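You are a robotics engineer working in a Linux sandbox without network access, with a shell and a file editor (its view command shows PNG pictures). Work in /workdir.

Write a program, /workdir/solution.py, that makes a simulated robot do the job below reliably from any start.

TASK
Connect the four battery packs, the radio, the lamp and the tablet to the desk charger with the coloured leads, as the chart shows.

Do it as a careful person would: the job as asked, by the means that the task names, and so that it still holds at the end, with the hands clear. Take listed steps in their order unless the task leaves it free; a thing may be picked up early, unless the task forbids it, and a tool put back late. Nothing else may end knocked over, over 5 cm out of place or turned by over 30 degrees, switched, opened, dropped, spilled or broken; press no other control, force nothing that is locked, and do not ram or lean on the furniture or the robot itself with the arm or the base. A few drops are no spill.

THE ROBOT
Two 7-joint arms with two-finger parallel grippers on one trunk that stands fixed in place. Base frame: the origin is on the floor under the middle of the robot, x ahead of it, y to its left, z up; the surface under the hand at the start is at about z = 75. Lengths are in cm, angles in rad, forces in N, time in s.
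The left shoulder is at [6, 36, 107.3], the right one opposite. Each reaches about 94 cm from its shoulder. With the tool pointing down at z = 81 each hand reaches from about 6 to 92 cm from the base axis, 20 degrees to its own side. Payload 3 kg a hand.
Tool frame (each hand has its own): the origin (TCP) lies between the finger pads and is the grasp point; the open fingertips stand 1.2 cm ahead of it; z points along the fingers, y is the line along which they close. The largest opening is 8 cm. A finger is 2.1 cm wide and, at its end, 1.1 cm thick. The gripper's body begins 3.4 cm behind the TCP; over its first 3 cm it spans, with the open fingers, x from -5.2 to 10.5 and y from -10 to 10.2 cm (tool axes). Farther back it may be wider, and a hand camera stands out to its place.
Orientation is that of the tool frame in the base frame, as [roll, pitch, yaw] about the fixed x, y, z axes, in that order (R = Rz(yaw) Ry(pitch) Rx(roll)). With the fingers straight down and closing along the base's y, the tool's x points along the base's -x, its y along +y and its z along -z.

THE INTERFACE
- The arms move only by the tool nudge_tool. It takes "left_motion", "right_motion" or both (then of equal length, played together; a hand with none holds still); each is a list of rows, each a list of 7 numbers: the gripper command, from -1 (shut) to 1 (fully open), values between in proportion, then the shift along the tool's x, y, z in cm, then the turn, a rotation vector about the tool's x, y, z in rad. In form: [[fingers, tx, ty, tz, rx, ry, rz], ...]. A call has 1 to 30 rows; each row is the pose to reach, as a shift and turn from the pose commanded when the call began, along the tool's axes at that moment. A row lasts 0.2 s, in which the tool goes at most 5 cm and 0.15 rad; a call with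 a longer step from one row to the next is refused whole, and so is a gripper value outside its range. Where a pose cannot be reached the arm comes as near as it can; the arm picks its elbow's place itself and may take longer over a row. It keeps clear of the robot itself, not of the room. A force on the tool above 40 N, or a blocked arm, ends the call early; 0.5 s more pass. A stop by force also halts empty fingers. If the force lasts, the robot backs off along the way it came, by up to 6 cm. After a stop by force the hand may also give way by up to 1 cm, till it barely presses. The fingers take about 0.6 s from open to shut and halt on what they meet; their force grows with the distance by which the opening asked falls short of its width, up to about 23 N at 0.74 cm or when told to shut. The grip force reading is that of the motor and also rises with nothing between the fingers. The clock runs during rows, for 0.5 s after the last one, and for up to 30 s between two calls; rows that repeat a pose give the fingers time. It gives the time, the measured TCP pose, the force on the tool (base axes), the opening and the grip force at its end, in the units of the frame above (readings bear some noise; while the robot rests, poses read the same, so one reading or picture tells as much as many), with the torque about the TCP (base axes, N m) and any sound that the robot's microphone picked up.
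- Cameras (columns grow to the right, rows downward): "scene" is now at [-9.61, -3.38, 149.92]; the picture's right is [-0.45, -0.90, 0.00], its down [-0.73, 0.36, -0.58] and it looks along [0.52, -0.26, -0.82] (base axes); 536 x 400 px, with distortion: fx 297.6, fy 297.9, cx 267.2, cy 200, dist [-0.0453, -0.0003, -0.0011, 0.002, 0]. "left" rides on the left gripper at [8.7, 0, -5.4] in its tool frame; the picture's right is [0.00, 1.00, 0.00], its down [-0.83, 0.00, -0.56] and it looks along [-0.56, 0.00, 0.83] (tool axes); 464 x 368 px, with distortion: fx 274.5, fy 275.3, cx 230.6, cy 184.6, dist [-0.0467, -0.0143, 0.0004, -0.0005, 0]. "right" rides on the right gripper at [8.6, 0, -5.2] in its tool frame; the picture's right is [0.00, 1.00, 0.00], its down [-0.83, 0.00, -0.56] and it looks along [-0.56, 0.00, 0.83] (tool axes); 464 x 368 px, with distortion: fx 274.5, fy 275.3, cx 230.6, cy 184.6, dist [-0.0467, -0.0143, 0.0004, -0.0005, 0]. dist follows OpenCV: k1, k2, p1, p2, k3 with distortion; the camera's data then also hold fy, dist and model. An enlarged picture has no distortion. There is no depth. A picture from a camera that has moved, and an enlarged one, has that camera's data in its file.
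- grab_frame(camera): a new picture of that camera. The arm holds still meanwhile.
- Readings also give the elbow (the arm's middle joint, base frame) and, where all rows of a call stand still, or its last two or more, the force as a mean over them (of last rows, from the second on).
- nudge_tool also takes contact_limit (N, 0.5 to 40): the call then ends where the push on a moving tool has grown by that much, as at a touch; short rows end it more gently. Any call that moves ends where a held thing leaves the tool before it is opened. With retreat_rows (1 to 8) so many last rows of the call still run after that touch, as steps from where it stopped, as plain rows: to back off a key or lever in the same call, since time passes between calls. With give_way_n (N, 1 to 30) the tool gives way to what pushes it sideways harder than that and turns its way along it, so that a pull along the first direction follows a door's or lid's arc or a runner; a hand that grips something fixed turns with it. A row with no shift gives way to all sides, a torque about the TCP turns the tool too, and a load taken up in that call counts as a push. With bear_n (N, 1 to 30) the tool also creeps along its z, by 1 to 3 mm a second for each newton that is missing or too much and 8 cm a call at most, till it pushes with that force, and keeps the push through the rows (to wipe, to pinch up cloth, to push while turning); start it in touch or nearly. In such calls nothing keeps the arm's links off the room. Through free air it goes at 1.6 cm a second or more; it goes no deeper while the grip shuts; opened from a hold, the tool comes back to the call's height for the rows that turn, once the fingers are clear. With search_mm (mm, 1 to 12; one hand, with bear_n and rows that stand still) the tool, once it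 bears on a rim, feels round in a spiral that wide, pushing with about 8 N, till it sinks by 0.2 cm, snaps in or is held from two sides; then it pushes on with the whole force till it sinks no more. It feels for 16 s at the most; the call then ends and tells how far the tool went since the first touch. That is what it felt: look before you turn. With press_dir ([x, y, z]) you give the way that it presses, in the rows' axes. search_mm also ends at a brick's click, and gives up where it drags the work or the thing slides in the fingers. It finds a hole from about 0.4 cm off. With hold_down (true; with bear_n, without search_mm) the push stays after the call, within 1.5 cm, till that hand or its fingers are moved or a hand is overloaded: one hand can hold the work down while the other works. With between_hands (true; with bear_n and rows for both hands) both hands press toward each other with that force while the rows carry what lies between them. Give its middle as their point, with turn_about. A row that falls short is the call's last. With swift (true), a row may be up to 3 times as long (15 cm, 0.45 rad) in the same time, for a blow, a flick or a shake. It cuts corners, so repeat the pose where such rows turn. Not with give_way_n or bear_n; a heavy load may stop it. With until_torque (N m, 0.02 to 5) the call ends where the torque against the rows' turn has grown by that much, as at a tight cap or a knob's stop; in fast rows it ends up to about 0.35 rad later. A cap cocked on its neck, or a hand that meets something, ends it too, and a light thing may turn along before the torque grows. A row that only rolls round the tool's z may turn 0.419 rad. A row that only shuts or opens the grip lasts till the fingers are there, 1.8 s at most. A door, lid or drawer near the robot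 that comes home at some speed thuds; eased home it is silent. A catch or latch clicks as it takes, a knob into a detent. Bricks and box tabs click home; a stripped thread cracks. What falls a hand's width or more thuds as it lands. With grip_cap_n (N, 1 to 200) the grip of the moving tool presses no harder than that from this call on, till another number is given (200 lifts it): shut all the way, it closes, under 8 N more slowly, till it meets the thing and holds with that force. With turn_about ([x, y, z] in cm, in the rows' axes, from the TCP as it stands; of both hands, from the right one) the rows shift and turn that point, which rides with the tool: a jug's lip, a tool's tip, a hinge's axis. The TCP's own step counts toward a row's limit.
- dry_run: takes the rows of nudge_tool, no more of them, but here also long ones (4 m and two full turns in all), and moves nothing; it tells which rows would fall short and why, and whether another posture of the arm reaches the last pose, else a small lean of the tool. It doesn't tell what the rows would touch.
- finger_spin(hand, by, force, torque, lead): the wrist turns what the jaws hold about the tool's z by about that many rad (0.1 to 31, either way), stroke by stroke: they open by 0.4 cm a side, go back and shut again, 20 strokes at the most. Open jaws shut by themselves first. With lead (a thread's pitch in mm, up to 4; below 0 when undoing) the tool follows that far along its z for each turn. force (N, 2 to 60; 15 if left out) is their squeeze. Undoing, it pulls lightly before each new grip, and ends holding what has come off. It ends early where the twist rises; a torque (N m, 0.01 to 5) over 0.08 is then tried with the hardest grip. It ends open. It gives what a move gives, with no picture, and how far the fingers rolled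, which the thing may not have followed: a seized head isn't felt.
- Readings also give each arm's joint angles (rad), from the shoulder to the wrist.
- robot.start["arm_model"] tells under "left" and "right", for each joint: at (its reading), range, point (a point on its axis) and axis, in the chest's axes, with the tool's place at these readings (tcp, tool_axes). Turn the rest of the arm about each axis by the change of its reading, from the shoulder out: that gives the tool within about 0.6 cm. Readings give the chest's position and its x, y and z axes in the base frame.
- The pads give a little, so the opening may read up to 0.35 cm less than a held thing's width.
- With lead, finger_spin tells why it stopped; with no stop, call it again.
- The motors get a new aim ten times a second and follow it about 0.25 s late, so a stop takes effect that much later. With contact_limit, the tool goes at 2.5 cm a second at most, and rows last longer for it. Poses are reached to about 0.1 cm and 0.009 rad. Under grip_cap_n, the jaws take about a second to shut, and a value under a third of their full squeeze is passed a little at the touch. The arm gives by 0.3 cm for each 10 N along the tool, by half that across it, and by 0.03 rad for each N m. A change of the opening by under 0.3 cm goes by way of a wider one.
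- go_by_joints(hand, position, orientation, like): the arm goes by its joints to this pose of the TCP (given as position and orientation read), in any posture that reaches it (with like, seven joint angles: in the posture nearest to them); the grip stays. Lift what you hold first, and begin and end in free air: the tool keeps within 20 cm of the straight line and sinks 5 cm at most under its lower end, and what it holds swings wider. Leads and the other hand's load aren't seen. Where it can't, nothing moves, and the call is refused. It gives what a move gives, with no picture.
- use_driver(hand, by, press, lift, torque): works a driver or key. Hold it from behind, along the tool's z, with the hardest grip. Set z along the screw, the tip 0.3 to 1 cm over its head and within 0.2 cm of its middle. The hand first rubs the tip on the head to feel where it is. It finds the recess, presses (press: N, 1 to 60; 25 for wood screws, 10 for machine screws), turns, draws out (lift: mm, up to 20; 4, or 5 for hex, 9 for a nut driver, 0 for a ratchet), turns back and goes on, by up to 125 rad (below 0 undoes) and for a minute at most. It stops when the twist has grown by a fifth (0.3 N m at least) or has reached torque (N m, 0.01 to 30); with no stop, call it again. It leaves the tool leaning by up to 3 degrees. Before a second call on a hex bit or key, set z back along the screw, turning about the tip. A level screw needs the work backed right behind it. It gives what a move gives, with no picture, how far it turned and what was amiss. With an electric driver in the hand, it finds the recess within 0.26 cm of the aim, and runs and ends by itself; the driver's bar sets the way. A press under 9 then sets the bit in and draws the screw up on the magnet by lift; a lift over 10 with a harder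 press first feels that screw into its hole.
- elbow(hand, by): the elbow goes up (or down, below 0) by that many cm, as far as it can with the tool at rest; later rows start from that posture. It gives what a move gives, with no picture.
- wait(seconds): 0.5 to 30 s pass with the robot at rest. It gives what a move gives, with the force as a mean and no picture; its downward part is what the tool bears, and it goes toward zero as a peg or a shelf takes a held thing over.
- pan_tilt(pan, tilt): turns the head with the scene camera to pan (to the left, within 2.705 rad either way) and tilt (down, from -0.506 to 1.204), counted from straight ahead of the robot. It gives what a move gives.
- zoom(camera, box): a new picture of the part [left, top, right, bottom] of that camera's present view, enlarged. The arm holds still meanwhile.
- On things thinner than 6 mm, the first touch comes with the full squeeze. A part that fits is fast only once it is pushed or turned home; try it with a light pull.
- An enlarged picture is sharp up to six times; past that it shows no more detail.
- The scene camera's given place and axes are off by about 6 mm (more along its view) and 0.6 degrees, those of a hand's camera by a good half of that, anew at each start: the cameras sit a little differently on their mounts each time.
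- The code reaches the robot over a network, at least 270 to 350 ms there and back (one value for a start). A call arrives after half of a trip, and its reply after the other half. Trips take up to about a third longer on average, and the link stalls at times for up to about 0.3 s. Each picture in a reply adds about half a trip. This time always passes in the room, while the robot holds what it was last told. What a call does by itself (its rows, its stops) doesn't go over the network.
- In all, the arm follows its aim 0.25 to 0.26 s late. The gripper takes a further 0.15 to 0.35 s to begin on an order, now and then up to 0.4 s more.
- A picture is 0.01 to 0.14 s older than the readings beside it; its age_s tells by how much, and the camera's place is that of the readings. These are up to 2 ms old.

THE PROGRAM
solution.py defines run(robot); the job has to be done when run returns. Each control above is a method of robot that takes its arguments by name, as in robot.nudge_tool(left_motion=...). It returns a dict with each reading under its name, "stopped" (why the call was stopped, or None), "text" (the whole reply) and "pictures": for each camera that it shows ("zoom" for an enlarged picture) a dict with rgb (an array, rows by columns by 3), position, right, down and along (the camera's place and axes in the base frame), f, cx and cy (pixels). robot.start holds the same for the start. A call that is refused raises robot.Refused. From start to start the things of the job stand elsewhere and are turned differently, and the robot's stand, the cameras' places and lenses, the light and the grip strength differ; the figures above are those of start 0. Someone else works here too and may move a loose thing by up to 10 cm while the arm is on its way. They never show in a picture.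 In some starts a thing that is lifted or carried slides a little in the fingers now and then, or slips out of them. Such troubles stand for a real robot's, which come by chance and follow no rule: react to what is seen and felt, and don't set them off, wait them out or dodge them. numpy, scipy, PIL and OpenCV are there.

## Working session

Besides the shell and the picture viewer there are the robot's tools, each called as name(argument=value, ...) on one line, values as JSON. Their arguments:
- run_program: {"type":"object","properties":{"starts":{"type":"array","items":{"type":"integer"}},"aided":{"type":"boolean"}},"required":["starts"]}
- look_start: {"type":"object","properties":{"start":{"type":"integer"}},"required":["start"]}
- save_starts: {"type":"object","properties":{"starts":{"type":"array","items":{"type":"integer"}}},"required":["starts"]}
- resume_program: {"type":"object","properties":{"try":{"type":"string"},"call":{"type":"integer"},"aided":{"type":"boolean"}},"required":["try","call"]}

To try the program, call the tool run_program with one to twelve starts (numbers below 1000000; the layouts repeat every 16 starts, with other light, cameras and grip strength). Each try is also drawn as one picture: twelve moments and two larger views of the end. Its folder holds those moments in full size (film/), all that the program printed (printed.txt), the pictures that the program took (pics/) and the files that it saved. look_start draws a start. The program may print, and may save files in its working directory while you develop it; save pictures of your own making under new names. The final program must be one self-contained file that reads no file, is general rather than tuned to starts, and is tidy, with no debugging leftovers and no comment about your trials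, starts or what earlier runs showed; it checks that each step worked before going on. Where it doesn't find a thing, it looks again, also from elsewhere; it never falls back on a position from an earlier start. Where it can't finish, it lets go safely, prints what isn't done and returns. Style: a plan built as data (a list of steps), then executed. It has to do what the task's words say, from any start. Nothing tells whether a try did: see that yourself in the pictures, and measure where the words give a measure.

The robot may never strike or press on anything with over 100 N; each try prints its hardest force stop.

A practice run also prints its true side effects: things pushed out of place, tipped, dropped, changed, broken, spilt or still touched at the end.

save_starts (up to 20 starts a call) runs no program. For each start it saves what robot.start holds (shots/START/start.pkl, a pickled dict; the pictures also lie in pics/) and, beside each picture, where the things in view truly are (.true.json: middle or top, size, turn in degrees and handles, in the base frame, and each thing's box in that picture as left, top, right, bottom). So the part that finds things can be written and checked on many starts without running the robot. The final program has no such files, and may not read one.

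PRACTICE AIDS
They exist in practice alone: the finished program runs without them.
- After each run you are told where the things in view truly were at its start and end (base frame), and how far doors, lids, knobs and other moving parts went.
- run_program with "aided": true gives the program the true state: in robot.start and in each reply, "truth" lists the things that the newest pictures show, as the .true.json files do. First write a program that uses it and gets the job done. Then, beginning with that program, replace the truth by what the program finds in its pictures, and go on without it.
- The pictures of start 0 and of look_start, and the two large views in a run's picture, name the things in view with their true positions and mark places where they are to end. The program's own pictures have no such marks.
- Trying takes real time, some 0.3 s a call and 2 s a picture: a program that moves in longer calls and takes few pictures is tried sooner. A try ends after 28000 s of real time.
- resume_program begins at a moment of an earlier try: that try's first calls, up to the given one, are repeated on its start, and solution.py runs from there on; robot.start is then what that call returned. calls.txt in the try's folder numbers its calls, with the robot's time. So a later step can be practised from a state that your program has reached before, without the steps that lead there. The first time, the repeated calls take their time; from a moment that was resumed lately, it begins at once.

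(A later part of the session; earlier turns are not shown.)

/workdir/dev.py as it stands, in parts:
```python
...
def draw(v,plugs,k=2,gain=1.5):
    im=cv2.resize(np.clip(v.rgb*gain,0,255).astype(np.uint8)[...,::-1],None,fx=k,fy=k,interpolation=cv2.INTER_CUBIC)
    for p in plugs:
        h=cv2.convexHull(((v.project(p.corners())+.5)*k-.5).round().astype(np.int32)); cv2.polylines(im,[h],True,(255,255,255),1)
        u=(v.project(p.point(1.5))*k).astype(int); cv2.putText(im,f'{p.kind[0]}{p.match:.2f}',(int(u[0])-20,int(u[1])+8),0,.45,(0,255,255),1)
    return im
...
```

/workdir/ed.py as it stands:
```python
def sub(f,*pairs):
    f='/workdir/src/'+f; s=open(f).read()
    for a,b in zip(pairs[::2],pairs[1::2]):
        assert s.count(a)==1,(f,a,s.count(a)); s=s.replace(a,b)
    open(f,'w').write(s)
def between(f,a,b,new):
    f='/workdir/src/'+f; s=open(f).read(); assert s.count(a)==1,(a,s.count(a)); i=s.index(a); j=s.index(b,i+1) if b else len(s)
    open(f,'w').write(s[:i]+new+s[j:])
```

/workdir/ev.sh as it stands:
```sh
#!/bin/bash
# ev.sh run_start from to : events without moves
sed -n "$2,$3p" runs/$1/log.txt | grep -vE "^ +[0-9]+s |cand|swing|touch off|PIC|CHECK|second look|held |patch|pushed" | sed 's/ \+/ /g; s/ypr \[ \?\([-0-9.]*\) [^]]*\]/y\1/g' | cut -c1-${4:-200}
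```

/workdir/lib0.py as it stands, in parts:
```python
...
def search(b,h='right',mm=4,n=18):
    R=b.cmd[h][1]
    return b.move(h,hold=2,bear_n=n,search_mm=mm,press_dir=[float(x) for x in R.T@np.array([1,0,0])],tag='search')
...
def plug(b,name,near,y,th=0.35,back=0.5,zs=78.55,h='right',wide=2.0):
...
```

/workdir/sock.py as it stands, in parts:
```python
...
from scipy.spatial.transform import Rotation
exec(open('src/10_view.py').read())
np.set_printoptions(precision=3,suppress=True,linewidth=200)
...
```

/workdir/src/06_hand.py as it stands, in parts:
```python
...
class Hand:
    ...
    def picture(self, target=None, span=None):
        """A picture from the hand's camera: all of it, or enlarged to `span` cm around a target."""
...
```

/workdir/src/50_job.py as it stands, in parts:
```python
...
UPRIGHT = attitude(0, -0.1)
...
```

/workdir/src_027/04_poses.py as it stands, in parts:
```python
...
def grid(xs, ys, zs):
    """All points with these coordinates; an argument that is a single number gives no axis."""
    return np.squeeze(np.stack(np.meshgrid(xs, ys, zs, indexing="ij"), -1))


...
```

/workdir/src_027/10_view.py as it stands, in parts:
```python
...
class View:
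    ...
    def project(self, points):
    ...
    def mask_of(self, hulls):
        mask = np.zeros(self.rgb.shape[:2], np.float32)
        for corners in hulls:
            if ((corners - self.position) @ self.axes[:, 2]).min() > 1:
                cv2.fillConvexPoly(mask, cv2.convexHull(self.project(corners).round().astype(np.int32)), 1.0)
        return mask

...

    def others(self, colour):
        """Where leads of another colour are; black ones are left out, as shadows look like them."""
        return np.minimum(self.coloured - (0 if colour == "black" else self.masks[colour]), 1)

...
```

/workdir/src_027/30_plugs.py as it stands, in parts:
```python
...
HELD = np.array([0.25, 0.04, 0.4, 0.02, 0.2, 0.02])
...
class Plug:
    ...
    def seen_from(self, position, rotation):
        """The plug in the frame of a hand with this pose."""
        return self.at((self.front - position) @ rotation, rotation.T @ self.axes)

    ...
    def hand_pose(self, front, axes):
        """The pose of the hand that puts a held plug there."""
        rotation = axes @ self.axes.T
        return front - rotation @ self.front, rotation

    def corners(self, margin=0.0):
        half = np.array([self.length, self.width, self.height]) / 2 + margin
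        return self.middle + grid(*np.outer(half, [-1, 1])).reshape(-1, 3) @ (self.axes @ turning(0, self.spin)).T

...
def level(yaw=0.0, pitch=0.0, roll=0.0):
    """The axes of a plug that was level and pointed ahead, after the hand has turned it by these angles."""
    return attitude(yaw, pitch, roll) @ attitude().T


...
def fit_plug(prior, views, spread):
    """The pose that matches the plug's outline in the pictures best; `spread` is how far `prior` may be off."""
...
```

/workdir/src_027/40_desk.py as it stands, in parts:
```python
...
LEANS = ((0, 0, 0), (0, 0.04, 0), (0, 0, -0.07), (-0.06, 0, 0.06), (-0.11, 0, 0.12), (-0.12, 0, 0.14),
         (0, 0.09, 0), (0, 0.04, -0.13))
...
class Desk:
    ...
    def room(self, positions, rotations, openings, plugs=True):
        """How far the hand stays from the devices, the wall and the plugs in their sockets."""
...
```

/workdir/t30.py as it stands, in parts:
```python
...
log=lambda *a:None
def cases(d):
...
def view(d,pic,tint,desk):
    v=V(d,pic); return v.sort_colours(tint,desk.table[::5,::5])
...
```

View /workdir/m.png

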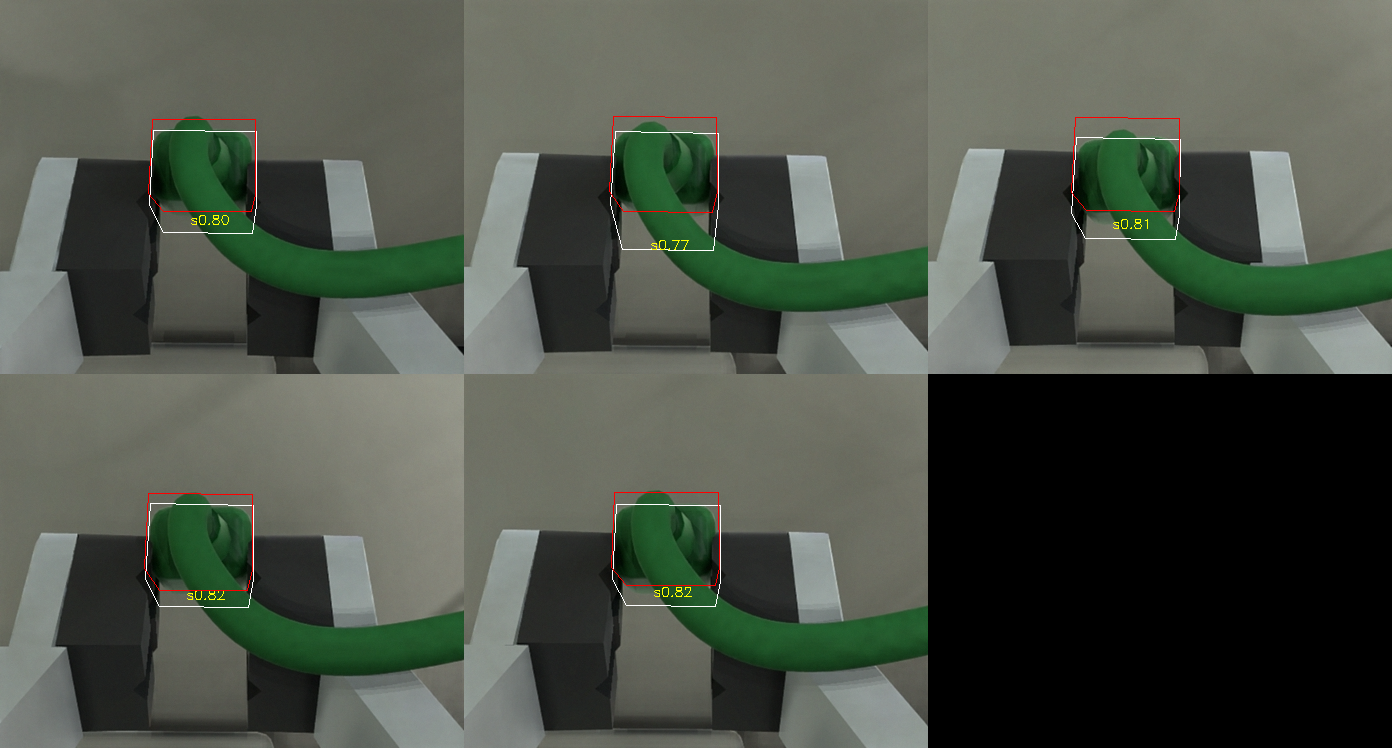

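```bash
cd /workdir && cat > t31.py <<'E'
from t30 import *
def handpose(v):
    # from hidden fingers: not stored; use camera pose
    axes=np.array([v.picture[k] for k in ("right","down","along")],float).T
    return axes
d='028_start159'; cs,tint,desk=cases(d)
print(desk.face,desk.wall,desk.sockets['tablet'])
for pic,p,by,after in cs:
    if p.colour!='green' or p.kind!='small' or pic>105: continue
    v=view(d,pic,tint,desk); s=fit_plug(p,[v],HELD)
    pad=np.mean([v.hidden[0].mean(0),v.hidden[1].mean(0)],0)
    for q in (p,s):
        h=q.seen_from(pad,UPRIGHT); r=[]
        for lean in LEANS:
            pos,rot=h.hand_pose(desk.sockets['tablet'],level(*lean))
            b=desk.blocks; desk.blocks=b[:-1]; r1=desk.room(pos,rot,h.width,False); desk.blocks=b[-1:]; r2=desk.room(pos,rot,h.width,False); desk.blocks=b
            r.append((round(float(r1),2),round(float(r2),2)))
        print(pic,h.front,r)
E
python t31.py; ./ev.sh 028_start159 1153 1240 | head -30; grep -h -B1 -A0 "lean" runs/02[78]_start*/log.txt | grep -A1 "green small" | grep lean | awk '{print $4}' | sort | uniq -c
```

```text
66.52091931891574 -64.58044969117651 [ 66.549 -55.68   78.582]
95 [-1.072 -0.01   2.199] [(0.51, -1.29), (0.55, -1.29), (0.51, -1.97), (0.4, -0.35), (0.3, 0.25), (0.27, 0.4), (0.59, -1.29), (0.55, -2.48)]
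95 [-1.264  0.     1.966] [(0.51, -1.27), (0.53, -1.27), (0.51, -1.94), (0.4, -0.35), (0.01, 0.21), (-0.1, 0.36), (0.56, -1.27), (0.53, -2.46)]
98 [-1.13  -0.     2.173] [(0.53, -1.3), (0.56, -1.3), (0.53, -1.98), (0.42, -0.37), (0.27, 0.23), (0.25, 0.38), (0.6, -1.3), (0.56, -2.49)]
98 [-1.419  0.014  1.735] [(0.34, -1.29), (0.52, -1.29), (0.34, -1.97), (-0.26, -0.43), (-0.68, 0.13), (-0.78, 0.27), (0.54, -1.29), (0.52, -2.5)]
101 [-1.079 -0.01   2.067] [(0.43, -1.31), (0.46, -1.31), (0.43, -1.95), (0.34, -0.34), (0.24, 0.23), (0.22, 0.38), (0.49, -1.31), (0.46, -2.46)]
101 [-1.295 -0.005  1.748] [(0.42, -1.29), (0.44, -1.29), (0.42, -1.91), (0.35, -0.35), (0.04, 0.19), (-0.06, 0.33), (0.46, -1.29), (0.44, -2.42)]
104 [-1.04   0.     2.182] [(0.46, -1.3), (0.49, -1.3), (0.46, -1.98), (0.35, -0.37), (0.19, 0.23), (0.22, 0.38), (0.53, -1.3), (0.49, -2.5)]
104 [-1.185  0.014  2.002] [(0.46, -1.29), (0.48, -1.29), (0.46, -1.96), (0.35, -0.36), (-0.0, 0.2), (-0.11, 0.35), (0.51, -1.29), (0.48, -2.48)]
STEP deliver tablet green misses 2
 found {'tablet': green small [ 46.7 -40.34 75.46] y0.11 m0.95}
 grasp green small [ 46.7 -40.34 75.46] y0.11 m0.95 ([0.0, 0.55, 0.0, 2.05, 0.0, 1.2, 0.0], 3.62)
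 grasp green small [ 46.71 -40.33 75.43] y0.11 m0.81 ([0.0, 0.55, 0.0, 2.05, 0.0, 1.2, 0.0], 3.65)
TROUBLE the plug needs a better grip
STEP deliver tablet green misses 0
 found {'tablet': green small [ 52.31 -47.77 75.46] y0.39 m0.96}
 grasp green small [ 52.31 -47.77 75.46] y0.39 m0.96 ([0.0, 0.55, 0.0, 2.05, 0.0, 1.2, 0.0], 1.26)
 grasp green small [ 52.32 -47.75 75.42] y0.38 m0.85 ([0.0, 0.55, 0.0, 2.05, 0.0, 1.2, 0.0], 1.26)
TROUBLE the plug needs a better grip
STEP deliver tablet green misses 0
 found {'tablet': green small [ 52.08 -47.71 75.45] y0.37 m0.96}
 grasp green small [ 52.08 -47.71 75.45] y0.37 m0.96 ([0.0, 0.55, 0.0, 2.05, 0.0, 1.2, 0.0], 1.26)
 grasp green small [ 52.09 -47.71 75.4 ] y0.37 m0.85 ([0.0, 0.55, 0.0, 2.05, 0.0, 1.2, 0.0], 1.26)
TROUBLE the plug needs a better grip
     20 4
      3 5
     26 None
```

```bash
cd /workdir && cat > t32.py <<'E'
from t30 import *
def strands(v,colour,at,w=0.7):
    px=int(w*v.focal[0]/np.linalg.norm(at-v.position))|1
    mask=(ndimage.grey_closing(v.masks[colour],px//4)>0.4).astype(np.uint8)
    disc=cv2.getStructuringElement(cv2.MORPH_ELLIPSE,(px,px))
    body=cv2.morphologyEx(mask,cv2.MORPH_OPEN,disc)
    thin=ndimage.binary_opening(mask>body,iterations=px//10)
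    v.blocked=np.maximum(v.blocked,ndimage.binary_dilation(thin,iterations=px//10))
res=[]
for d in sorted(glob.glob('runs/02[78]_start*')):
    d=d[5:]; cs,tint,desk=cases(d)
    for pic,p,by,after in cs:
        v=view(d,pic,tint,desk); s=fit_plug(p,[v],HELD); strands(v,p.colour,p.middle); t=fit_plug(p,[v],HELD)
        f=lambda s:np.r_[p.axes.T@(s.front-p.front),Rotation.from_matrix(p.axes.T@s.axes).as_rotvec()[1],s.match]
        a,b=f(s),f(t); res.append((a,b))
        if abs(a[2]-b[2])>0.06 or abs(a[3]-b[3])>0.03 or b[4]<0.75: print(d,pic,p.colour,p.kind,a,b,[re.sub(r'\s+',' ',x)[:60] for x in after])
r=np.array(res); print(len(r)); print(np.percentile(r,[1,10,50,90,99],axis=0).transpose(1,0,2))
E
python t32.py
```

```text
027_start134 39 red round [-0.006 -0.004 -0.136  0.007  0.885] [-0.018  0.001 -0.273  0.062  0.936] [" pushed ['snap'] [ 0.09 0.01 -0.19]"]
027_start134 44 red round [-0.048 -0.    -0.557  0.133  0.911] [-0.041  0.008 -0.594  0.238  0.947] [' pushed [] [-0.95 0.07 -0.06]']
027_start134 48 yellow round [-0.011 -0.004 -0.224  0.012  0.898] [-0.026  0.    -0.355  0.054  0.946] [" pushed ['snap'] [ 0.08 -0. -0.22]"]
027_start134 52 yellow round [-0.001 -0.001 -0.085 -0.007  0.909] [-0.026  0.    -0.289 -0.014  0.974] [" pushed ['snap'] [-0.04 -0.03 -0.07]"]
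027_start135 33 black round [0.012 0.001 0.082 0.017 0.977] [ 0.02  -0.001  0.056  0.089  0.961] [" pushed ['snap'] [ 0.15 0.03 -0.06]"]
027_start135 66 red round [-0.016 -0.005 -0.254  0.062  0.88 ] [-0.02  -0.002 -0.321  0.087  0.932] [" pushed ['snap'] [ 0.01 0.04 -0.32]"]
027_start140 34 black round [ 0.013  0.005 -0.019  0.08   0.912] [0.014 0.002 0.069 0.038 0.931] [" pushed ['snap'] [ 0.11 0.02 -0.09]"]
027_start140 47 red round [-0.035 -0.005 -0.344  0.042  0.928] [-0.03  -0.003 -0.365  0.112  0.959] [' pushed [] [-0.97 0.03 -0.08]']
027_start140 51 yellow round [-0.001 -0.003 -0.016 -0.001  0.915] [-0.02  -0.001 -0.241  0.047  0.958] [" pushed ['snap'] [ 0. -0.01 -0.05]"]
027_start140 55 yellow round [-0.002 -0.002 -0.054 -0.004  0.909] [-0.018 -0.002 -0.249  0.032  0.95 ] [" pushed ['snap'] [-0.03 -0.01 -0.13]"]
027_start141 55 black round [-0.001 -0.002  0.074  0.007  0.968] [0.019 0.005 0.08  0.078 0.949] [" pushed ['snap'] [ 0.11 -0.07 -0.1 ]"]
027_start141 69 red round [-0.03  -0.006 -0.302  0.058  0.893] [-0.038 -0.004 -0.376  0.136  0.943] [" pushed ['snap'] [ 0.01 -0.08 -0.4 ]"]
027_start141 75 red round [ 0.019  0.007 -0.273  0.118  0.867] [-0.005  0.006 -0.221  0.132  0.747] ['TROUBLE the plug needs a better grip']
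027_start141 78 red round [ 0.089  0.047 -0.297  0.034  0.84 ] [ 0.047  0.04  -0.457  0.049  0.896] ['TROUBLE the plug needs a better grip']
027_start141 89 yellow round [-0.002  0.003 -0.197 -0.009  0.9  ] [-0.016 -0.002 -0.293  0.015  0.942] [" pushed ['snap'] [ 0.07 -0.07 -0.2 ]"]
027_start141 99 orange flat [ 0.133  0.038 -0.075  0.048  0.882] [ 0.103  0.034 -0.138  0.085  0.833] [" pushed ['snap'] [ 0.14 0.02 -0.03]"]
027_start144 79 red round [ 0.009  0.002 -0.272  0.128  0.867] [-0.012  0.001 -0.328  0.083  0.942] [' pushed [] [-0.91 0.17 -0. ]']
027_start144 83 red round [-0.034 -0.001 -0.485  0.171  0.935] [-0.024  0.002 -0.498  0.222  0.957] [' pushed [] [-0.78 -0.07 -0.06]']
027_start144 86 yellow round [ 0.009 -0.007 -0.174  0.033  0.896] [-0.014  0.002 -0.326  0.093  0.944] [" pushed ['snap'] [-0.01 0.01 -0.18]"]
027_start144 89 yellow round [ 0.01  -0.004 -0.079 -0.004  0.913] [ 0.015 -0.005 -0.237  0.086  0.937] [" pushed ['snap'] [ 0.02 -0.01 -0.12]"]
027_start145 59 red round [-0.031 -0.005 -0.301  0.034  0.877] [-0.037 -0.005 -0.359  0.085  0.95 ] [' pushed [] [-0.92 -0.11 0.08]']
027_start145 69 yellow round [ 0.003 -0.006 -0.031 -0.002  0.918] [-0.02  -0.    -0.218  0.006  0.955] [" pushed ['snap'] [ 0.05 -0.01 -0.06]"]
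027_start152 37 red round [-0.021 -0.003 -0.259  0.025  0.883] [-0.032  0.002 -0.37   0.075  0.939] [" pushed ['snap'] [ 0.06 0.03 -0.28]"]
027_start152 45 yellow round [ 0.051 -0.025 -0.139 -0.018  0.897] [-0.025  0.001 -0.354  0.039  0.962] [" pushed ['snap'] [ 0.06 0.04 -0.14]"]
027_start155 49 red round [-0.002 -0.007 -0.39   0.202  0.879] [ 0.015 -0.004 -0.108 -0.006  0.742] [' pushed [] [-1.21 0.06 0.04]']
027_start155 53 red round [-0.018 -0.004 -0.36   0.101  0.933] [-0.024 -0.001 -0.104 -0.017  0.77 ] [' pushed [] [-0.87 0.01 -0.16]']
027_start156 43 red round [-0.013 -0.003 -0.205  0.096  0.934] [-0.009 -0.001 -0.189  0.066  0.933] [' pushed [] [-0.6 0. -0.3]']
027_start156 51 yellow round [-0.02  -0.005 -0.2    0.012  0.886] [-0.032 -0.004 -0.271  0.034  0.943] [" pushed ['snap'] [ 0. 0.01 -0.21]"]
027_start156 55 yellow round [-0.01  -0.004 -0.164 -0.01   0.898] [-0.025 -0.002 -0.276  0.036  0.948] [" pushed ['snap'] [-0.05 -0.02 -0.17]"]
027_start158 70 blue round [-0.049  0.026 -0.638  0.175  0.796] [-0.009  0.006 -0.218  0.029  0.964] [' pushed [] [-0.78 -0.04 -0.09]']
027_start158 71 blue round [ 0.002  0.041 -0.269  0.085  0.745] [-0.015  0.004  0.477 -0.137  0.964] ["TROUBLE the plug didn't snap in"]
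027_start160 82 red round [-0.009 -0.001 -0.124  0.007  0.898] [-0.016 -0.002 -0.261  0.079  0.943] [" pushed ['snap'] [ 0.03 -0.05 -0.2 ]"]
027_start160 86 red round [-0.037 -0.007 -0.365  0.008  0.88 ] [-0.02  -0.002 -0.472  0.119  0.951] [' pushed [] [-0.98 -0.02 -0.09]']
027_start160 89 yellow round [ 0.002 -0.    -0.03  -0.001  0.924] [-0.015 -0.001 -0.194  0.02   0.963] [" pushed ['snap'] [ 0.09 -0.03 -0.1 ]"]
027_start161 70 red round [ 0.017 -0.018 -0.111 -0.009  0.83 ] [-0.035 -0.001 -0.353  0.07   0.924] [" pushed ['snap'] [-0.12 0.06 -0.12]"]
027_start161 74 yellow round [-0.017 -0.007 -0.184 -0.004  0.894] [-0.024 -0.002 -0.257  0.021  0.941] [" pushed ['snap'] [ 0.06 0.04 -0.2 ]"]
027_start161 78 yellow round [-0.008 -0.001 -0.169  0.028  0.931] [-0.001 -0.001 -0.068 -0.003  0.924] [" pushed ['snap'] [-0.03 0.04 -0.13]"]
028_start146 39 red round [ 0.012  0.012 -0.165 -0.027  0.838] [-0.004  0.007 -0.382  0.197  0.915] [" pushed ['snap'] [-0.18 -0.02 -0.29]"]
028_start146 49 yellow round [-0.015 -0.002 -0.229 -0.004  0.904] [-0.024 -0.002 -0.334  0.035  0.951] [" pushed ['snap'] [ 0.03 -0.03 -0.22]"]
028_start146 53 yellow round [-0.012 -0.005 -0.25  -0.008  0.889] [-0.037  0.002 -0.399  0.074  0.946] [" pushed ['snap'] [ 0.04 -0.03 -0.26]"]
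028_start147 45 black round [-0.018 -0.001 -0.209  0.015  0.906] [-0.017 -0.001 -0.262  0.061  0.948] [" pushed ['snap'] [ 0.1 -0.04 -0.28]"]
028_start147 49 red round [-0.018 -0.008 -0.297  0.061  0.898] [-0.03  -0.002 -0.359  0.064  0.944] [" pushed ['snap'] [-0.01 -0.07 -0.38]"]
028_start147 53 red round [-0.045 -0.008 -0.456  0.074  0.942] [-0.04  -0.003 -0.479  0.119  0.962] [' pushed [] [-0.86 0.05 0. ]']
028_start148 35 black round [-0.007  0.003 -0.059  0.061  0.966] [ 0.025 -0.003 -0.069  0.14   0.936] [" pushed ['snap'] [ 0.07 0.08 -0.19]"]
028_start148 39 black round [-0.028  0.003 -0.278  0.108  0.871] [-0.016  0.001 -0.369  0.141  0.94 ] [' pushed [] [-0.82 0.04 -0.14]']
028_start148 48 red round [-0.033 -0.    -0.424  0.165  0.922] [-0.016  0.003 -0.448  0.215  0.938] [' pushed [] [-0.92 -0.01 -0.04]']
028_start149 48 red round [-0.03  -0.006 -0.316  0.053  0.879] [-0.04  -0.003 -0.407  0.136  0.944] [" pushed ['snap'] [-0.07 -0.01 -0.3 ]"]
028_start149 52 yellow round [-0.009 -0.006 -0.147 -0.005  0.901] [-0.028 -0.006 -0.268  0.048  0.946] [" pushed ['snap'] [ 0.04 0.01 -0.09]"]
028_start149 57 yellow round [-0.008 -0.001 -0.251  0.06   0.956] [-0.005 -0.001 -0.253  0.025  0.968] [" pushed ['snap'] [ 0.02 0.01 -0.23]"]
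028_start149 69 black round [-0.001  0.001  0.002  0.002  0.871] [ 0.017  0.006 -0.21   0.161  0.899] [" pushed ['snap'] [ 0.2 -0.02 -0.15]"]
028_start153 53 red round [-0.045 -0.005 -0.463  0.083  0.873] [-0.05   0.003 -0.477  0.122  0.909] [' pushed [] [-0.94 0.03 -0.08]']
028_start153 57 red round [-0.037 -0.002 -0.435  0.154  0.924] [-0.011  0.001 -0.406  0.083  0.913] [' pushed [] [-0.96 -0.02 -0.07]']
028_start153 61 yellow round [-0.032 -0.004 -0.319  0.019  0.866] [-0.037 -0.001 -0.401  0.059  0.943] [" pushed ['snap'] [-0.01 -0.01 -0.31]"]
028_start154 31 red round [-0.009 -0.003 -0.16  -0.002  0.882] [-0.034 -0.004 -0.312  0.057  0.942] [" pushed ['snap'] [-0.03 -0.03 -0.14]"]
028_start154 67 black round [ 0.005 -0.004  0.108  0.052  0.969] [ 0.    -0.003 -0.115  0.101  0.966] [" pushed ['snap'] [ 0.02 -0.04 -0.11]"]
028_start159 43 red round [-0.012 -0.006 -0.125  0.012  0.885] [-0.024 -0.001 -0.345  0.101  0.933] [" pushed ['snap'] [-0.01 0.01 -0.18]"]
028_start159 47 red round [-0.03  -0.004 -0.45   0.125  0.923] [-0.022 -0.005 -0.481  0.23   0.949] [' pushed [] [-0.87 0.05 -0.08]']
028_start159 53 yellow round [0.126 0.04  0.027 0.04  0.679] [0.131 0.04  0.015 0.053 0.682] [" pushed ['snap'] [-0.02 0.01 -0.09]"]
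028_start159 57 yellow round [-0.006 -0.001 -0.083 -0.006  0.901] [-0.023 -0.    -0.299  0.025  0.952] [" pushed ['snap'] [-0.01 -0. -0.1 ]"]
028_start159 95 green small [ 0.041  0.01   0.298 -0.075  0.802] [ 0.05  -0.009  0.181 -0.035  0.861] ['TROUBLE the plug needs a better grip']
028_start159 98 green small [ 0.028  0.014  0.524 -0.158  0.774] [ 0.038  0.005  0.227 -0.02   0.871] ['TROUBLE the plug needs a better grip']
028_start159 101 green small [ 0.021  0.008  0.385 -0.061  0.811] [ 0.02   0.005  0.301 -0.026  0.881] ['TROUBLE the plug needs a better grip']
028_start159 104 green small [ 0.033  0.014  0.229 -0.05   0.823] [ 0.03   0.01   0.151 -0.017  0.887] ['TROUBLE the plug needs a better grip']
028_start159 123 green small [ 0.036  0.013  0.349 -0.057  0.807] [ 0.035  0.008  0.243 -0.012  0.877] ['TROUBLE the plug needs a better grip']
028_start159 126 green small [ 0.053  0.018  0.279 -0.066  0.813] [ 0.031  0.011  0.214 -0.032  0.874] ['TROUBLE the plug needs a better grip']
028_start159 129 green small [ 0.031  0.013  0.465 -0.101  0.79 ] [ 0.034  0.007  0.273 -0.03   0.881] ['TROUBLE the plug needs a better grip']
028_start159 132 green small [ 0.031  0.012  0.384 -0.084  0.803] [ 0.035  0.009  0.24  -0.039  0.877] ['TROUBLE the plug needs a better grip']
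028_start159 145 green small [ 0.032  0.014  0.277 -0.066  0.812] [ 0.028  0.008  0.17  -0.029  0.885] ['TROUBLE the plug needs a better grip']
028_start159 148 green small [ 0.033  0.014  0.232 -0.058  0.824] [ 0.031  0.01   0.163 -0.021  0.88 ] ['TROUBLE the plug needs a better grip']
028_start159 151 green small [ 0.033  0.012  0.306 -0.04   0.816] [ 0.028  0.009  0.247 -0.009  0.882] ['TROUBLE the plug needs a better grip']
028_start159 154 green small [ 0.037  0.014  0.28  -0.056  0.815] [ 0.034  0.009  0.175 -0.016  0.883] ['TROUBLE the plug needs a better grip']
028_start159 157 green small [ 0.015  0.009  0.48  -0.115  0.786] [ 0.032  0.006  0.237 -0.021  0.879] ['TROUBLE the plug needs a better grip']
028_start159 160 green small [ 0.019  0.009  0.355 -0.091  0.811] [ 0.028  0.01   0.239 -0.053  0.871] ['TROUBLE the plug needs a better grip']
028_start159 173 green small [ 0.033  0.014  0.5   -0.101  0.786] [ 0.039  0.01   0.316 -0.029  0.87 ] ['TROUBLE the plug needs a better grip']
028_start159 176 green small [ 0.038  0.013  0.409 -0.073  0.792] [ 0.04   0.01   0.245 -0.015  0.872] ['TROUBLE the plug needs a better grip']
028_start159 179 green small [ 0.042  0.017  0.295 -0.05   0.825] [ 0.029  0.011  0.232 -0.02   0.884] ['TROUBLE the plug needs a better grip']
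028_start159 185 green small [ 0.035  0.015  0.188 -0.046  0.829] [ 0.033  0.011  0.119 -0.013  0.892] ['TROUBLE the plug needs a better grip']
028_start159 188 green small [ 0.034  0.015  0.325 -0.081  0.806] [ 0.034  0.012  0.242 -0.051  0.867] ['TROUBLE the plug needs a better grip']
028_start159 201 green small [ 0.017  0.008  0.393 -0.096  0.81 ] [ 0.032  0.006  0.224 -0.031  0.876] ['TROUBLE the plug needs a better grip']
028_start159 204 green small [ 0.037  0.013  0.335 -0.039  0.812] [0.036 0.009 0.232 0.006 0.882] ['TROUBLE the plug needs a better grip']
028_start168 36 red round [-0.02  -0.004 -0.149  0.018  0.892] [-0.019 -0.002 -0.284  0.079  0.948] [" pushed ['snap'] [ 0.01 -0.04 -0.19]"]
028_start168 41 red round [-0.007 -0.006  0.157 -0.015  0.886] [ 0.002 -0.001  0.066  0.001  0.937] [' pushed [] [-0.86 0.16 -0.08]']
028_start168 64 red round [-0.016 -0.003 -0.234  0.026  0.89 ] [-0.022 -0.002 -0.333  0.074  0.942] [" pushed ['snap'] [ 0.03 -0. -0.31]"]
028_start168 92 yellow round [-0.001  0.001 -0.083 -0.006  0.906] [-0.024 -0.003 -0.307  0.04   0.955] [" pushed ['snap'] [ 0.04 -0.02 -0.15]"]
028_start173 51 black round [0.031 0.005 0.104 0.045 0.931] [0.049 0.016 0.037 0.065 0.934] [" pushed ['snap'] [ 0.17 -0.04 -0.11]"]
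028_start173 55 black round [ 0.003 -0.002  0.073  0.006  0.97 ] [0.026 0.005 0.072 0.09  0.939] [" pushed ['snap'] [ 0.07 -0.05 -0.12]"]
028_start173 73 red round [0.205 0.054 0.084 0.115 0.752] [ 0.112  0.032 -0.784  0.196  0.743] [" pushed ['snap'] [-0.35 0.04 0.01]"]
028_start173 77 yellow round [-0.002  0.004 -0.175  0.006  0.873] [-0.018  0.    -0.298  0.053  0.949] [' pushed [] [-0.16 -0.06 -0.26]']
028_start174 70 yellow round [-0.019 -0.004 -0.221 -0.008  0.875] [-0.038 -0.002 -0.416  0.094  0.957] [" pushed ['snap'] [ 0.06 -0. -0.24]"]
028_start174 75 yellow round [-0.013 -0.004 -0.147 -0.006  0.894] [-0.02  -0.002 -0.335  0.069  0.949] [" pushed ['snap'] [-0.06 0.05 -0.25]"]
028_start176 87 red round [-0.034 -0.004 -0.354  0.072  0.923] [-0.043  0.001 -0.411  0.11   0.967] [' pushed [] [-0.92 0.13 -0.03]']
028_start176 90 yellow round [ 0.    -0.007 -0.061 -0.005  0.907] [-0.018 -0.002 -0.2    0.008  0.947] [" pushed ['snap'] [ 0.01 -0.01 -0.07]"]
028_start176 93 yellow round [-0.008 -0.003 -0.109 -0.005  0.904] [-0.016 -0.001 -0.257  0.033  0.954] [" pushed ['snap'] [-0.01 -0.03 -0.11]"]
028_start177 45 blue round [ 0.007  0.002 -0.206  0.083  0.879] [ 0.002  0.002 -0.333  0.14   0.939] [" pushed ['snap'] [ 0.02 0.02 -0.24]"]
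028_start177 61 red round [-0.022 -0.004 -0.353  0.101  0.9  ] [-0.031 -0.002 -0.373  0.15   0.939] [' pushed [] [-0.88 0.01 0.01]']
375
[[[-0.046 -0.024 -0.485 -0.098  0.771]
  [-0.018 -0.006 -0.298 -0.012  0.839]
  [ 0.004 -0.001 -0.076  0.03   0.913]
  [ 0.038  0.013  0.088  0.117  0.959]
  [ 0.122  0.041  0.469  0.204  0.98 ]]

 [[-0.045 -0.021 -0.491 -0.042  0.756]
  [-0.023 -0.005 -0.359 -0.009  0.873]
  [ 0.004 -0.    -0.081  0.038  0.933]
  [ 0.038  0.01   0.079  0.134  0.962]
  [ 0.114  0.034  0.28   0.231  0.978]]]
```

```bash
cd /workdir && python t30.py 027_start134 39 44 48 52 | cut -c1-200; cp m.png m1.png; python t30.py 028_start148 35 39 48 | cut -c1-200; python -c "
import cv2,numpy as np
a=cv2.imread('m1.png');b=cv2.imread('m.png');H=a.shape[0]//2;W=a.shape[1]//3
a[H:,W:]=b[:H,W:]
cv2.imwrite('m.png',np.clip(a*1.3,0,255).astype(np.uint8))"
```

```text
39 red round [-0.01 -0.   -0.13] [-0.006 -0.004 -0.136] 0.89 ["    pushed ['snap'] [ 0.09  0.01 -0.19]"]
44 red round [-0.05 -0.   -0.55] [-0.048 -0.    -0.557] 0.91 ['    pushed [] [-0.95  0.07 -0.06]']
48 yellow round [-0.01 -0.   -0.23] [-0.011 -0.004 -0.224] 0.9 ["    pushed ['snap'] [ 0.08 -0.   -0.22]"]
52 yellow round [ 0.   -0.   -0.08] [-0.001 -0.001 -0.085] 0.91 ["    pushed ['snap'] [-0.04 -0.03 -0.07]"]
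35 black round [-0.01  0.   -0.06] [-0.007  0.003 -0.059] 0.97 ["    pushed ['snap'] [ 0.07  0.08 -0.19]"]
39 black round [-0.03  0.   -0.28] [-0.028  0.003 -0.278] 0.87 ['    pushed [] [-0.82  0.04 -0.14]']
48 red round [-0.03 -0.   -0.42] [-0.033 -0.    -0.424] 0.92 ['    pushed [] [-0.92 -0.01 -0.04]']
```

View /workdir/m.png

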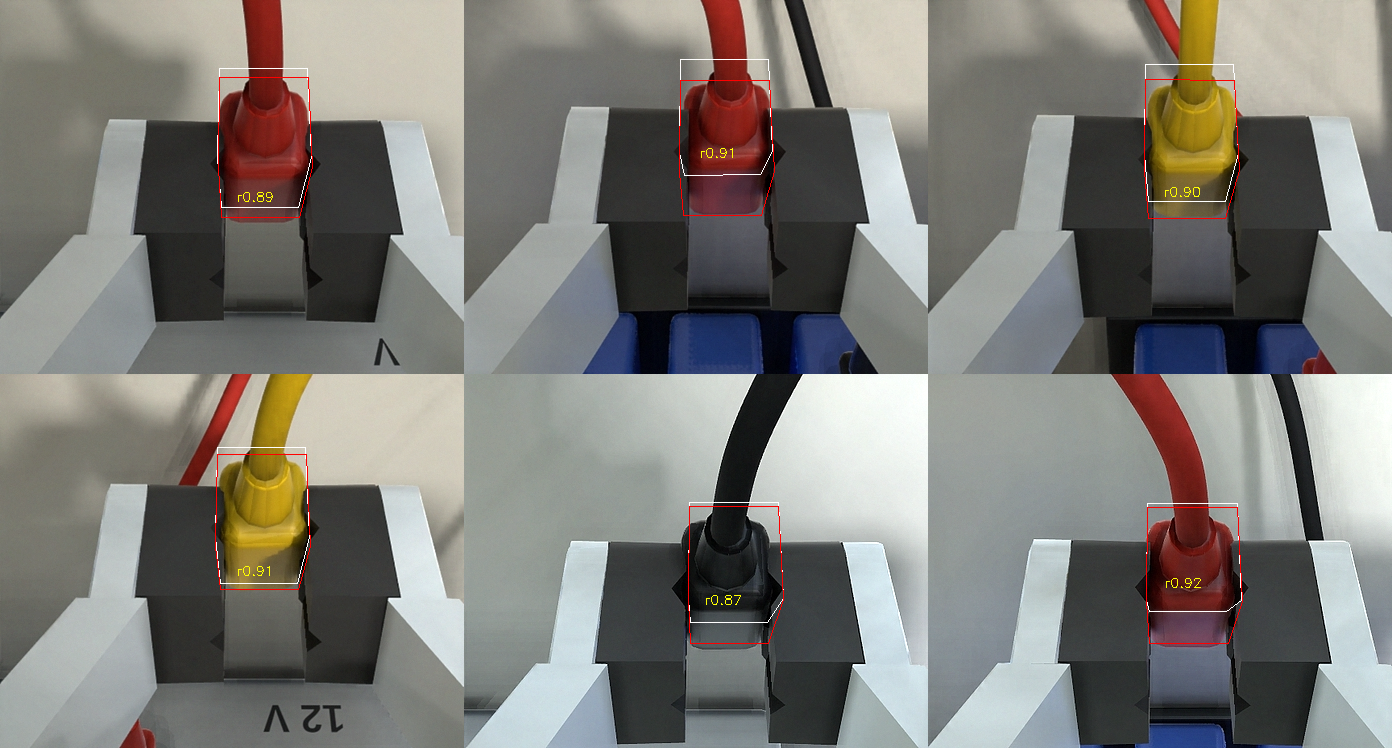

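```bash
cd /workdir && cat > t33.py <<'E'
from t30 import *
from multiprocessing import Pool
def cases2(d):
    cs,tint,desk=cases(d); lines=open(f'runs/{d}/log.txt').read().split('\n'); zs=[]
    idx=[i for i,l in enumerate(lines) if re.match(r'\s+held \w+ \w+ \[',l)]
    for i,j in zip(idx,idx[1:]+[len(lines)]):
        z=None
        for l in lines[i:j]:
            m=re.search(r"(pushed|searched) \['snap'.*?\] \[(.*?)\]",l)
            if m: z=np.array(m[2].split(),float); break
        zs.append(z)
    return [(c[0],c[1],c[2],z) for c,z in zip(cs,zs)],tint,desk
def strands(v,colour,at,w=0.7):
    px=int(w*v.focal[0]/np.linalg.norm(at-v.position))|1
    mask=(ndimage.grey_closing(v.masks[colour],px//4)>0.4).astype(np.uint8)
    disc=cv2.getStructuringElement(cv2.MORPH_ELLIPSE,(px,px))
    body=cv2.morphologyEx(mask,cv2.MORPH_OPEN,disc)
    thin=ndimage.binary_opening(mask>body,iterations=px//10)
    v.blocked=np.maximum(v.blocked,ndimage.binary_dilation(thin,iterations=px//10))
def glare(v,p,m):
    top=p.front+grid([-p.length,m],[-p.width/2,p.width/2],[p.height/2-0.2,p.height/2-0.1+m]).reshape(-1,3)@p.axes.T
    v.blocked=np.maximum(v.blocked,v.mask_of([top])*(v.masks[p.colour]<0.8))
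def one(d):
    cs,tint,desk=cases2(d); res=[]
    for pic,p,by,z in cs:
        f=lambda s:np.r_[(p.axes.T@(s.front-p.front))[2],Rotation.from_matrix(p.axes.T@s.axes).as_rotvec()[1],s.match]
        v=view(d,pic,tint,desk); b=v.blocked.copy(); r=[f(fit_plug(p,[v],HELD))]
        for m,st in ((0.1,0),(0.2,0),(0.1,1),(0.2,1)):
            v.blocked=b.copy(); glare(v,p,m)
            if st: strands(v,p.colour,p.middle)
            r.append(f(fit_plug(p,[v],HELD)))
        r.append(f(p))
        res.append((d,pic,p.colour,p.kind,z,np.array(r)))
    return res
if __name__=='__main__':
    res=sum(Pool(4).map(one,[d[5:] for d in sorted(glob.glob('runs/02[78]_start*'))]),[])
    pickle.dump(res,open('/tmp/held.pkl','wb'))
    for kind in ('round','flat','small'):
        e=np.array([z[2]+r[:,0]-r[0,0] for d,pic,c,k,z,r in res if z is not None and k==kind])
        print(kind,len(e)); print(np.percentile(e,[0,5,50,95,100],axis=0)); print('sd',e.std(0)); print('min match',np.min([r[:,2] for d,pic,c,k,z,r in res if z is not None and k==kind],0))
E
nproc; python t33.py
```

```text
2
round 194
[[-0.6   -0.347 -0.347 -0.415 -0.378 -0.584]
 [-0.5   -0.15  -0.125 -0.155 -0.127 -0.177]
 [-0.14  -0.059 -0.036 -0.063 -0.037 -0.057]
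 [-0.033  0.025  0.056  0.023  0.057  0.042]
 [ 0.02   0.441  0.449  0.441  0.449  0.506]]
sd [0.143 0.069 0.071 0.071 0.071 0.09 ]
min match [0.679 0.821 0.838 0.819 0.827 0.   ]
flat 71
[[-0.49  -0.185 -0.123 -0.207 -0.124 -0.296]
 [-0.355 -0.107 -0.071 -0.118 -0.066 -0.154]
 [-0.09  -0.041 -0.001 -0.044 -0.002 -0.025]
 [-0.02   0.045  0.074  0.051  0.081  0.056]
 [ 0.01   0.059  0.096  0.059  0.098  0.08 ]]
sd [0.103 0.048 0.048 0.05  0.047 0.068]
min match [0.822 0.919 0.924 0.817 0.811 0.   ]
small 70
[[-0.2   -0.139 -0.112 -0.139 -0.11  -0.125]
 [-0.166 -0.114 -0.089 -0.113 -0.092 -0.089]
 [-0.09  -0.033 -0.002 -0.033 -0.005 -0.017]
 [ 0.011  0.086  0.131  0.086  0.129  0.103]
 [ 0.21   0.212  0.215  0.207  0.212  0.141]]
sd [0.061 0.061 0.064 0.061 0.064 0.057]
min match [0.849 0.846 0.884 0.887 0.891 0.   ]
```

```bash
cd /workdir && python - <<'E'
import pickle,numpy as np
np.set_printoptions(precision=2,suppress=True,linewidth=200)
res=pickle.load(open('/tmp/held.pkl','rb'))
for d,pic,c,k,z,r in res:
    if z is None and '159' in d and pic>104: continue
    if z is None or abs(z[2]+r[3,0]-r[0,0]+0.05)>0.15: print(d,pic,c,k,z,r[0],r[1],r[3])
E
```

```text
027_start134 81 green small None [-0.03  0.04  0.96] [-0.04  0.04  0.97] [-0.01  0.04  0.98]
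027_start135 41 yellow round [-0.07  0.01  0.02] [-0.49 -0.02  0.89] [-0.07 -0.04  0.92] [-0.07 -0.04  0.92]
027_start141 44 purple small None [-0.07  0.01  0.96] [-0.06  0.01  0.98] [-0.05  0.01  0.98]
027_start141 75 red round None [-0.27  0.12  0.87] [0.01 0.07 0.85] [0.   0.07 0.71]
027_start141 78 red round None [-0.3   0.03  0.84] [-0.04  0.05  0.95] [0.01 0.03 0.95]
027_start141 102 green flat [ 0.09 -0.01 -0.49] [-0.34  0.18  0.84] [-0.04  0.06  0.96] [-0.06  0.07  0.96]
027_start141 105 green small None [-0.06  0.05  0.92] [-0.03  0.05  0.94] [-0.02  0.05  0.95]
027_start155 49 red round None [-0.39  0.2   0.88] [-0.05 -0.    0.95] [-0.03  0.    0.94]
027_start155 50 red round None [-0.06  0.01  0.81] [-0.01  0.01  0.83] [-0.    0.01  0.91]
027_start155 69 blue round None [-0.05 -0.    0.9 ] [-0.03 -0.    0.96] [-0.03 -0.    0.96]
027_start155 72 blue round [-0.12  0.03 -0.34] [-0.17  0.02  0.89] [-0.18  0.04  0.88] [-0.12  0.01  0.96]
027_start158 70 blue round None [-0.64  0.17  0.8 ] [-0.64  0.17  0.8 ] [-0.22  0.03  0.96]
027_start158 71 blue round None [-0.27  0.09  0.75] [-0.27  0.09  0.75] [ 0.48 -0.14  0.96]
027_start160 45 green flat None [-0.18  0.14  0.89] [0.02 0.06 0.95] [0.02 0.06 0.96]
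027_start161 119 green small None [-0.08  0.03  0.96] [ 0.   -0.    0.98] [ 0.   -0.    0.98]
027_start161 124 green small [0.36 0.07 0.21] [0.12 0.11 0.93] [0.12 0.11 0.93] [0.11 0.1  0.96]
028_start154 55 black round None [-0.09  0.16  0.95] [-0.02  0.12  0.98] [-0.05  0.12  0.96]
028_start159 95 green small None [ 0.3  -0.08  0.8 ] [ 0.3  -0.07  0.83] [ 0.2  -0.04  0.91]
028_start159 98 green small None [ 0.52 -0.16  0.77] [ 0.53 -0.16  0.8 ] [ 0.24 -0.03  0.91]
028_start159 101 green small None [ 0.39 -0.06  0.81] [ 0.38 -0.06  0.81] [ 0.3  -0.03  0.88]
028_start159 104 green small None [ 0.23 -0.05  0.82] [ 0.24 -0.05  0.84] [ 0.15 -0.01  0.91]
028_start168 40 red round None [-0.41  0.19  0.95] [-0.03 -0.    0.98] [-0.02 -0.    0.99]
028_start168 41 red round [ 0.   -0.05 -0.33] [ 0.16 -0.02  0.89] [ 0.16 -0.02  0.89] [ 0.07 -0.01  0.95]
028_start173 44 purple small None [-0.11  0.03  0.97] [-0.06  0.01  0.98] [-0.07  0.01  0.98]
028_start174 39 red round [ 0.    0.   -0.44] [-0.21  0.07  0.91] [0.01 0.   0.97] [-0.04  0.01  0.97]
028_start174 79 blue round None [-0.81  0.3   0.76] [-0.84  0.29  0.78] [-0.84  0.29  0.78]
028_start176 65 orange small [-0.06  0.01  0.06] [-0.05  0.02  0.95] [-0.01  0.    0.98] [-0.01 -0.    0.97]
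```

```bash
cd /workdir && cat > t34.py <<'E'
from t33 import *
ims=[]
for a in sys.argv[1:]:
    d,n=a.split(':'); cs,tint,desk=cases2(d)
    pic,p,by,z=[c for c in cs if c[0]==int(n)][0]
    v=view(d,pic,tint,desk); glare(v,p,0.1); strands(v,p.colour,p.middle); s=fit_plug(p,[v],HELD)
    im=draw(v,[s],1,1.6); h=cv2.convexHull(v.project(p.corners()).round().astype(np.int32)); cv2.polylines(im,[h],True,(0,0,255),1); cv2.putText(im,a,(3,16),0,0.6,(0,255,255),2); ims.append(im[:368,:464])
while len(ims)%3: ims.append(ims[0]*0)
ims=[np.pad(i,((0,368-i.shape[0]),(0,464-i.shape[1]),(0,0))) for i in ims]
cv2.imwrite('m.png',np.vstack([np.hstack(ims[i:i+3]) for i in range(0,len(ims),3)]))
E
python t34.py 027_start135:41 027_start158:70 027_start158:71 028_start174:79 027_start155:72 027_start141:75
```

```text
(no output)
```

View /workdir/m.png

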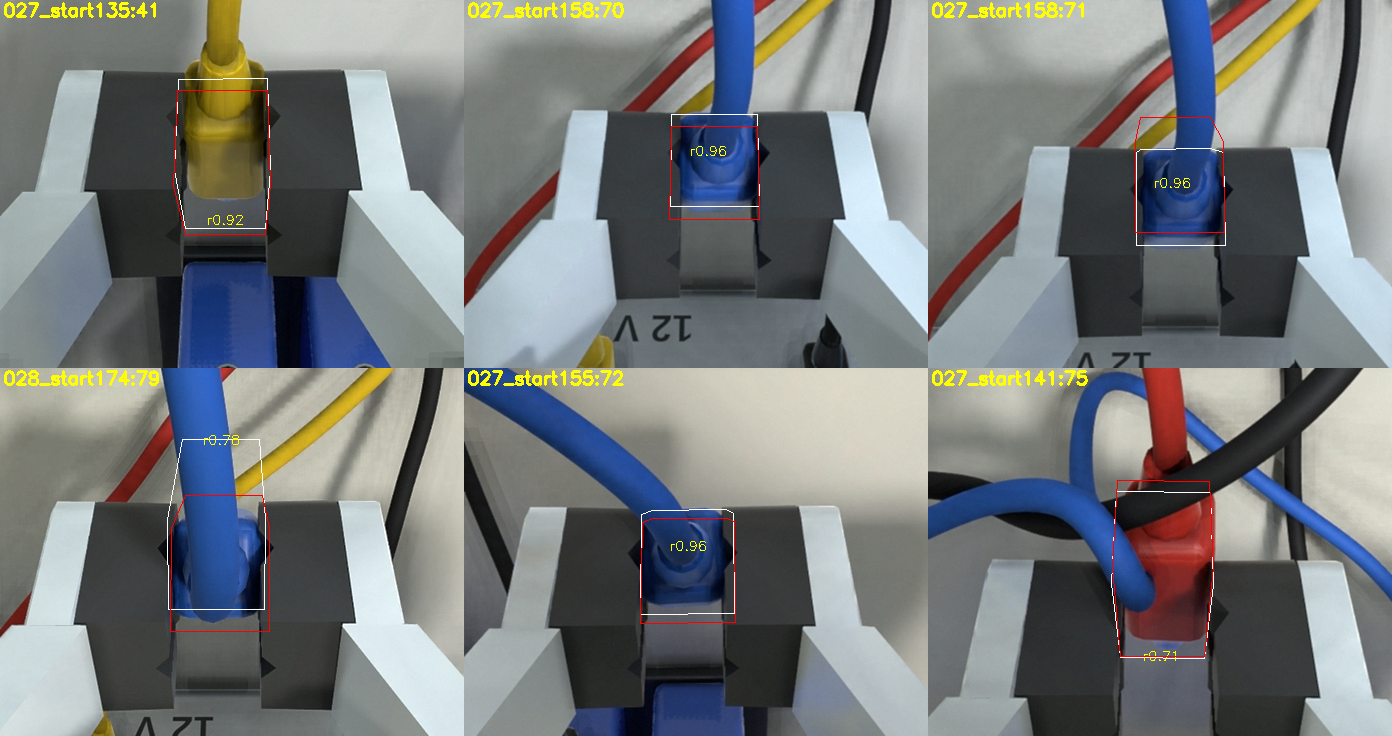

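```bash
cd /workdir && python - <<'E'
from ed import *
sub('10_view.py','''    def others(self, colour):''','''    def doubt_around(self, plug):
        """Hides what misleads about a held plug: its own cable beside it, and its top where that mirrors the room."""
        own = self.masks[plug.colour]
        size = int((plug.height - 0.15) * self.focal[0] / np.linalg.norm(plug.middle - self.position)) | 1
        solid = (ndimage.grey_closing(own, size // 4) > 0.4).astype(np.uint8)
        thick = cv2.morphologyEx(solid, cv2.MORPH_OPEN, cv2.getStructuringElement(cv2.MORPH_ELLIPSE, (size, size)))
        cable = ndimage.binary_dilation(ndimage.binary_erosion(solid > thick, iterations=size // 10), iterations=size // 5)
        top = grid([-plug.length, 0.1], [-plug.width / 2, plug.width / 2], [plug.height / 2 - 0.2, plug.height / 2])
        glare = self.mask_of([plug.front + top.reshape(-1, 3) @ plug.axes.T]) * (own < 0.8)
        self.blocked = np.max([self.blocked, glare, cable * (1 - self.mask_of([plug.corners(-0.1)]))], 0)
        return self

    def others(self, colour):''')
E
cat > t35.py <<'E'
from t33 import *
def one(d):
    cs,tint,desk=cases2(d); res=[]
    for pic,p,by,z in cs:
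        f=lambda s:np.r_[(p.axes.T@(s.front-p.front))[2],Rotation.from_matrix(p.axes.T@s.axes).as_rotvec()[1],s.match]
        v=view(d,pic,tint,desk); r=[f(fit_plug(p,[v],HELD))]; t=time.time(); v.doubt_around(p); t=time.time()-t; r.append(f(fit_plug(p,[v],HELD)))
        res.append((d,pic,p.colour,p.kind,z,np.array(r)))
    return res
if __name__=='__main__':
    res=sum(Pool(2).map(one,[d[5:] for d in sorted(glob.glob('runs/02[78]_start*'))]),[])
    for kind in ('round','flat','small'):
        e=np.array([z[2]+r[:,0]-r[0,0] for d,pic,c,k,z,r in res if z is not None and k==kind])
        print(kind,len(e),np.percentile(e[:,1],[0,5,50,95,100]),'sd',e.std(0),'min match',np.min([r[:,2] for d,pic,c,k,z,r in res if z is not None and k==kind],0))
    for d,pic,c,k,z,r in res:
        if z is None and '159' in d and pic>104: continue
        if z is None and abs(r[1,0])>0.1 or z is not None and abs(z[2]+r[1,0]-r[0,0]+0.05)>0.15: print(d,pic,c,k,z,r[0],r[1])
E
python t35.py
```

```text
round 194 [-0.467 -0.15  -0.063  0.022  0.441] sd [0.143 0.072] min match [0.679 0.81 ]
flat 71 [-0.207 -0.115 -0.043  0.046  0.059] sd [0.103 0.049] min match [0.822 0.91 ]
small 70 [-0.139 -0.116 -0.032  0.087  0.212] sd [0.061 0.062] min match [0.849 0.877]
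027_start135 41 yellow round [-0.07  0.01  0.02] [-0.486 -0.017  0.892] [-0.065 -0.036  0.917]
027_start141 102 green flat [ 0.09 -0.01 -0.49] [-0.341  0.182  0.839] [-0.057  0.068  0.96 ]
027_start155 72 blue round [-0.12  0.03 -0.34] [-0.171  0.021  0.886] [-0.118  0.011  0.961]
027_start158 70 blue round None [-0.638  0.175  0.796] [-0.203  0.011  0.975]
027_start161 124 green small [0.36 0.07 0.21] [0.116 0.11  0.927] [0.118 0.11  0.933]
028_start159 95 green small None [ 0.298 -0.075  0.802] [ 0.169 -0.025  0.921]
028_start159 98 green small None [ 0.524 -0.158  0.774] [ 0.192 -0.003  0.924]
028_start159 101 green small None [ 0.385 -0.061  0.811] [ 0.266 -0.016  0.897]
028_start159 104 green small None [ 0.229 -0.05   0.823] [0.112 0.002 0.929]
028_start168 41 red round [ 0.   -0.05 -0.33] [ 0.157 -0.015  0.886] [0.02  0.017 0.969]
028_start174 39 red round [ 0.    0.   -0.44] [-0.211  0.065  0.91 ] [-0.026 -0.005  0.972]
028_start174 79 blue round None [-0.814  0.297  0.759] [0.112 0.003 0.944]
028_start176 65 orange small [-0.06  0.01  0.06] [-0.054  0.017  0.947] [-0.012  0.001  0.975]
```

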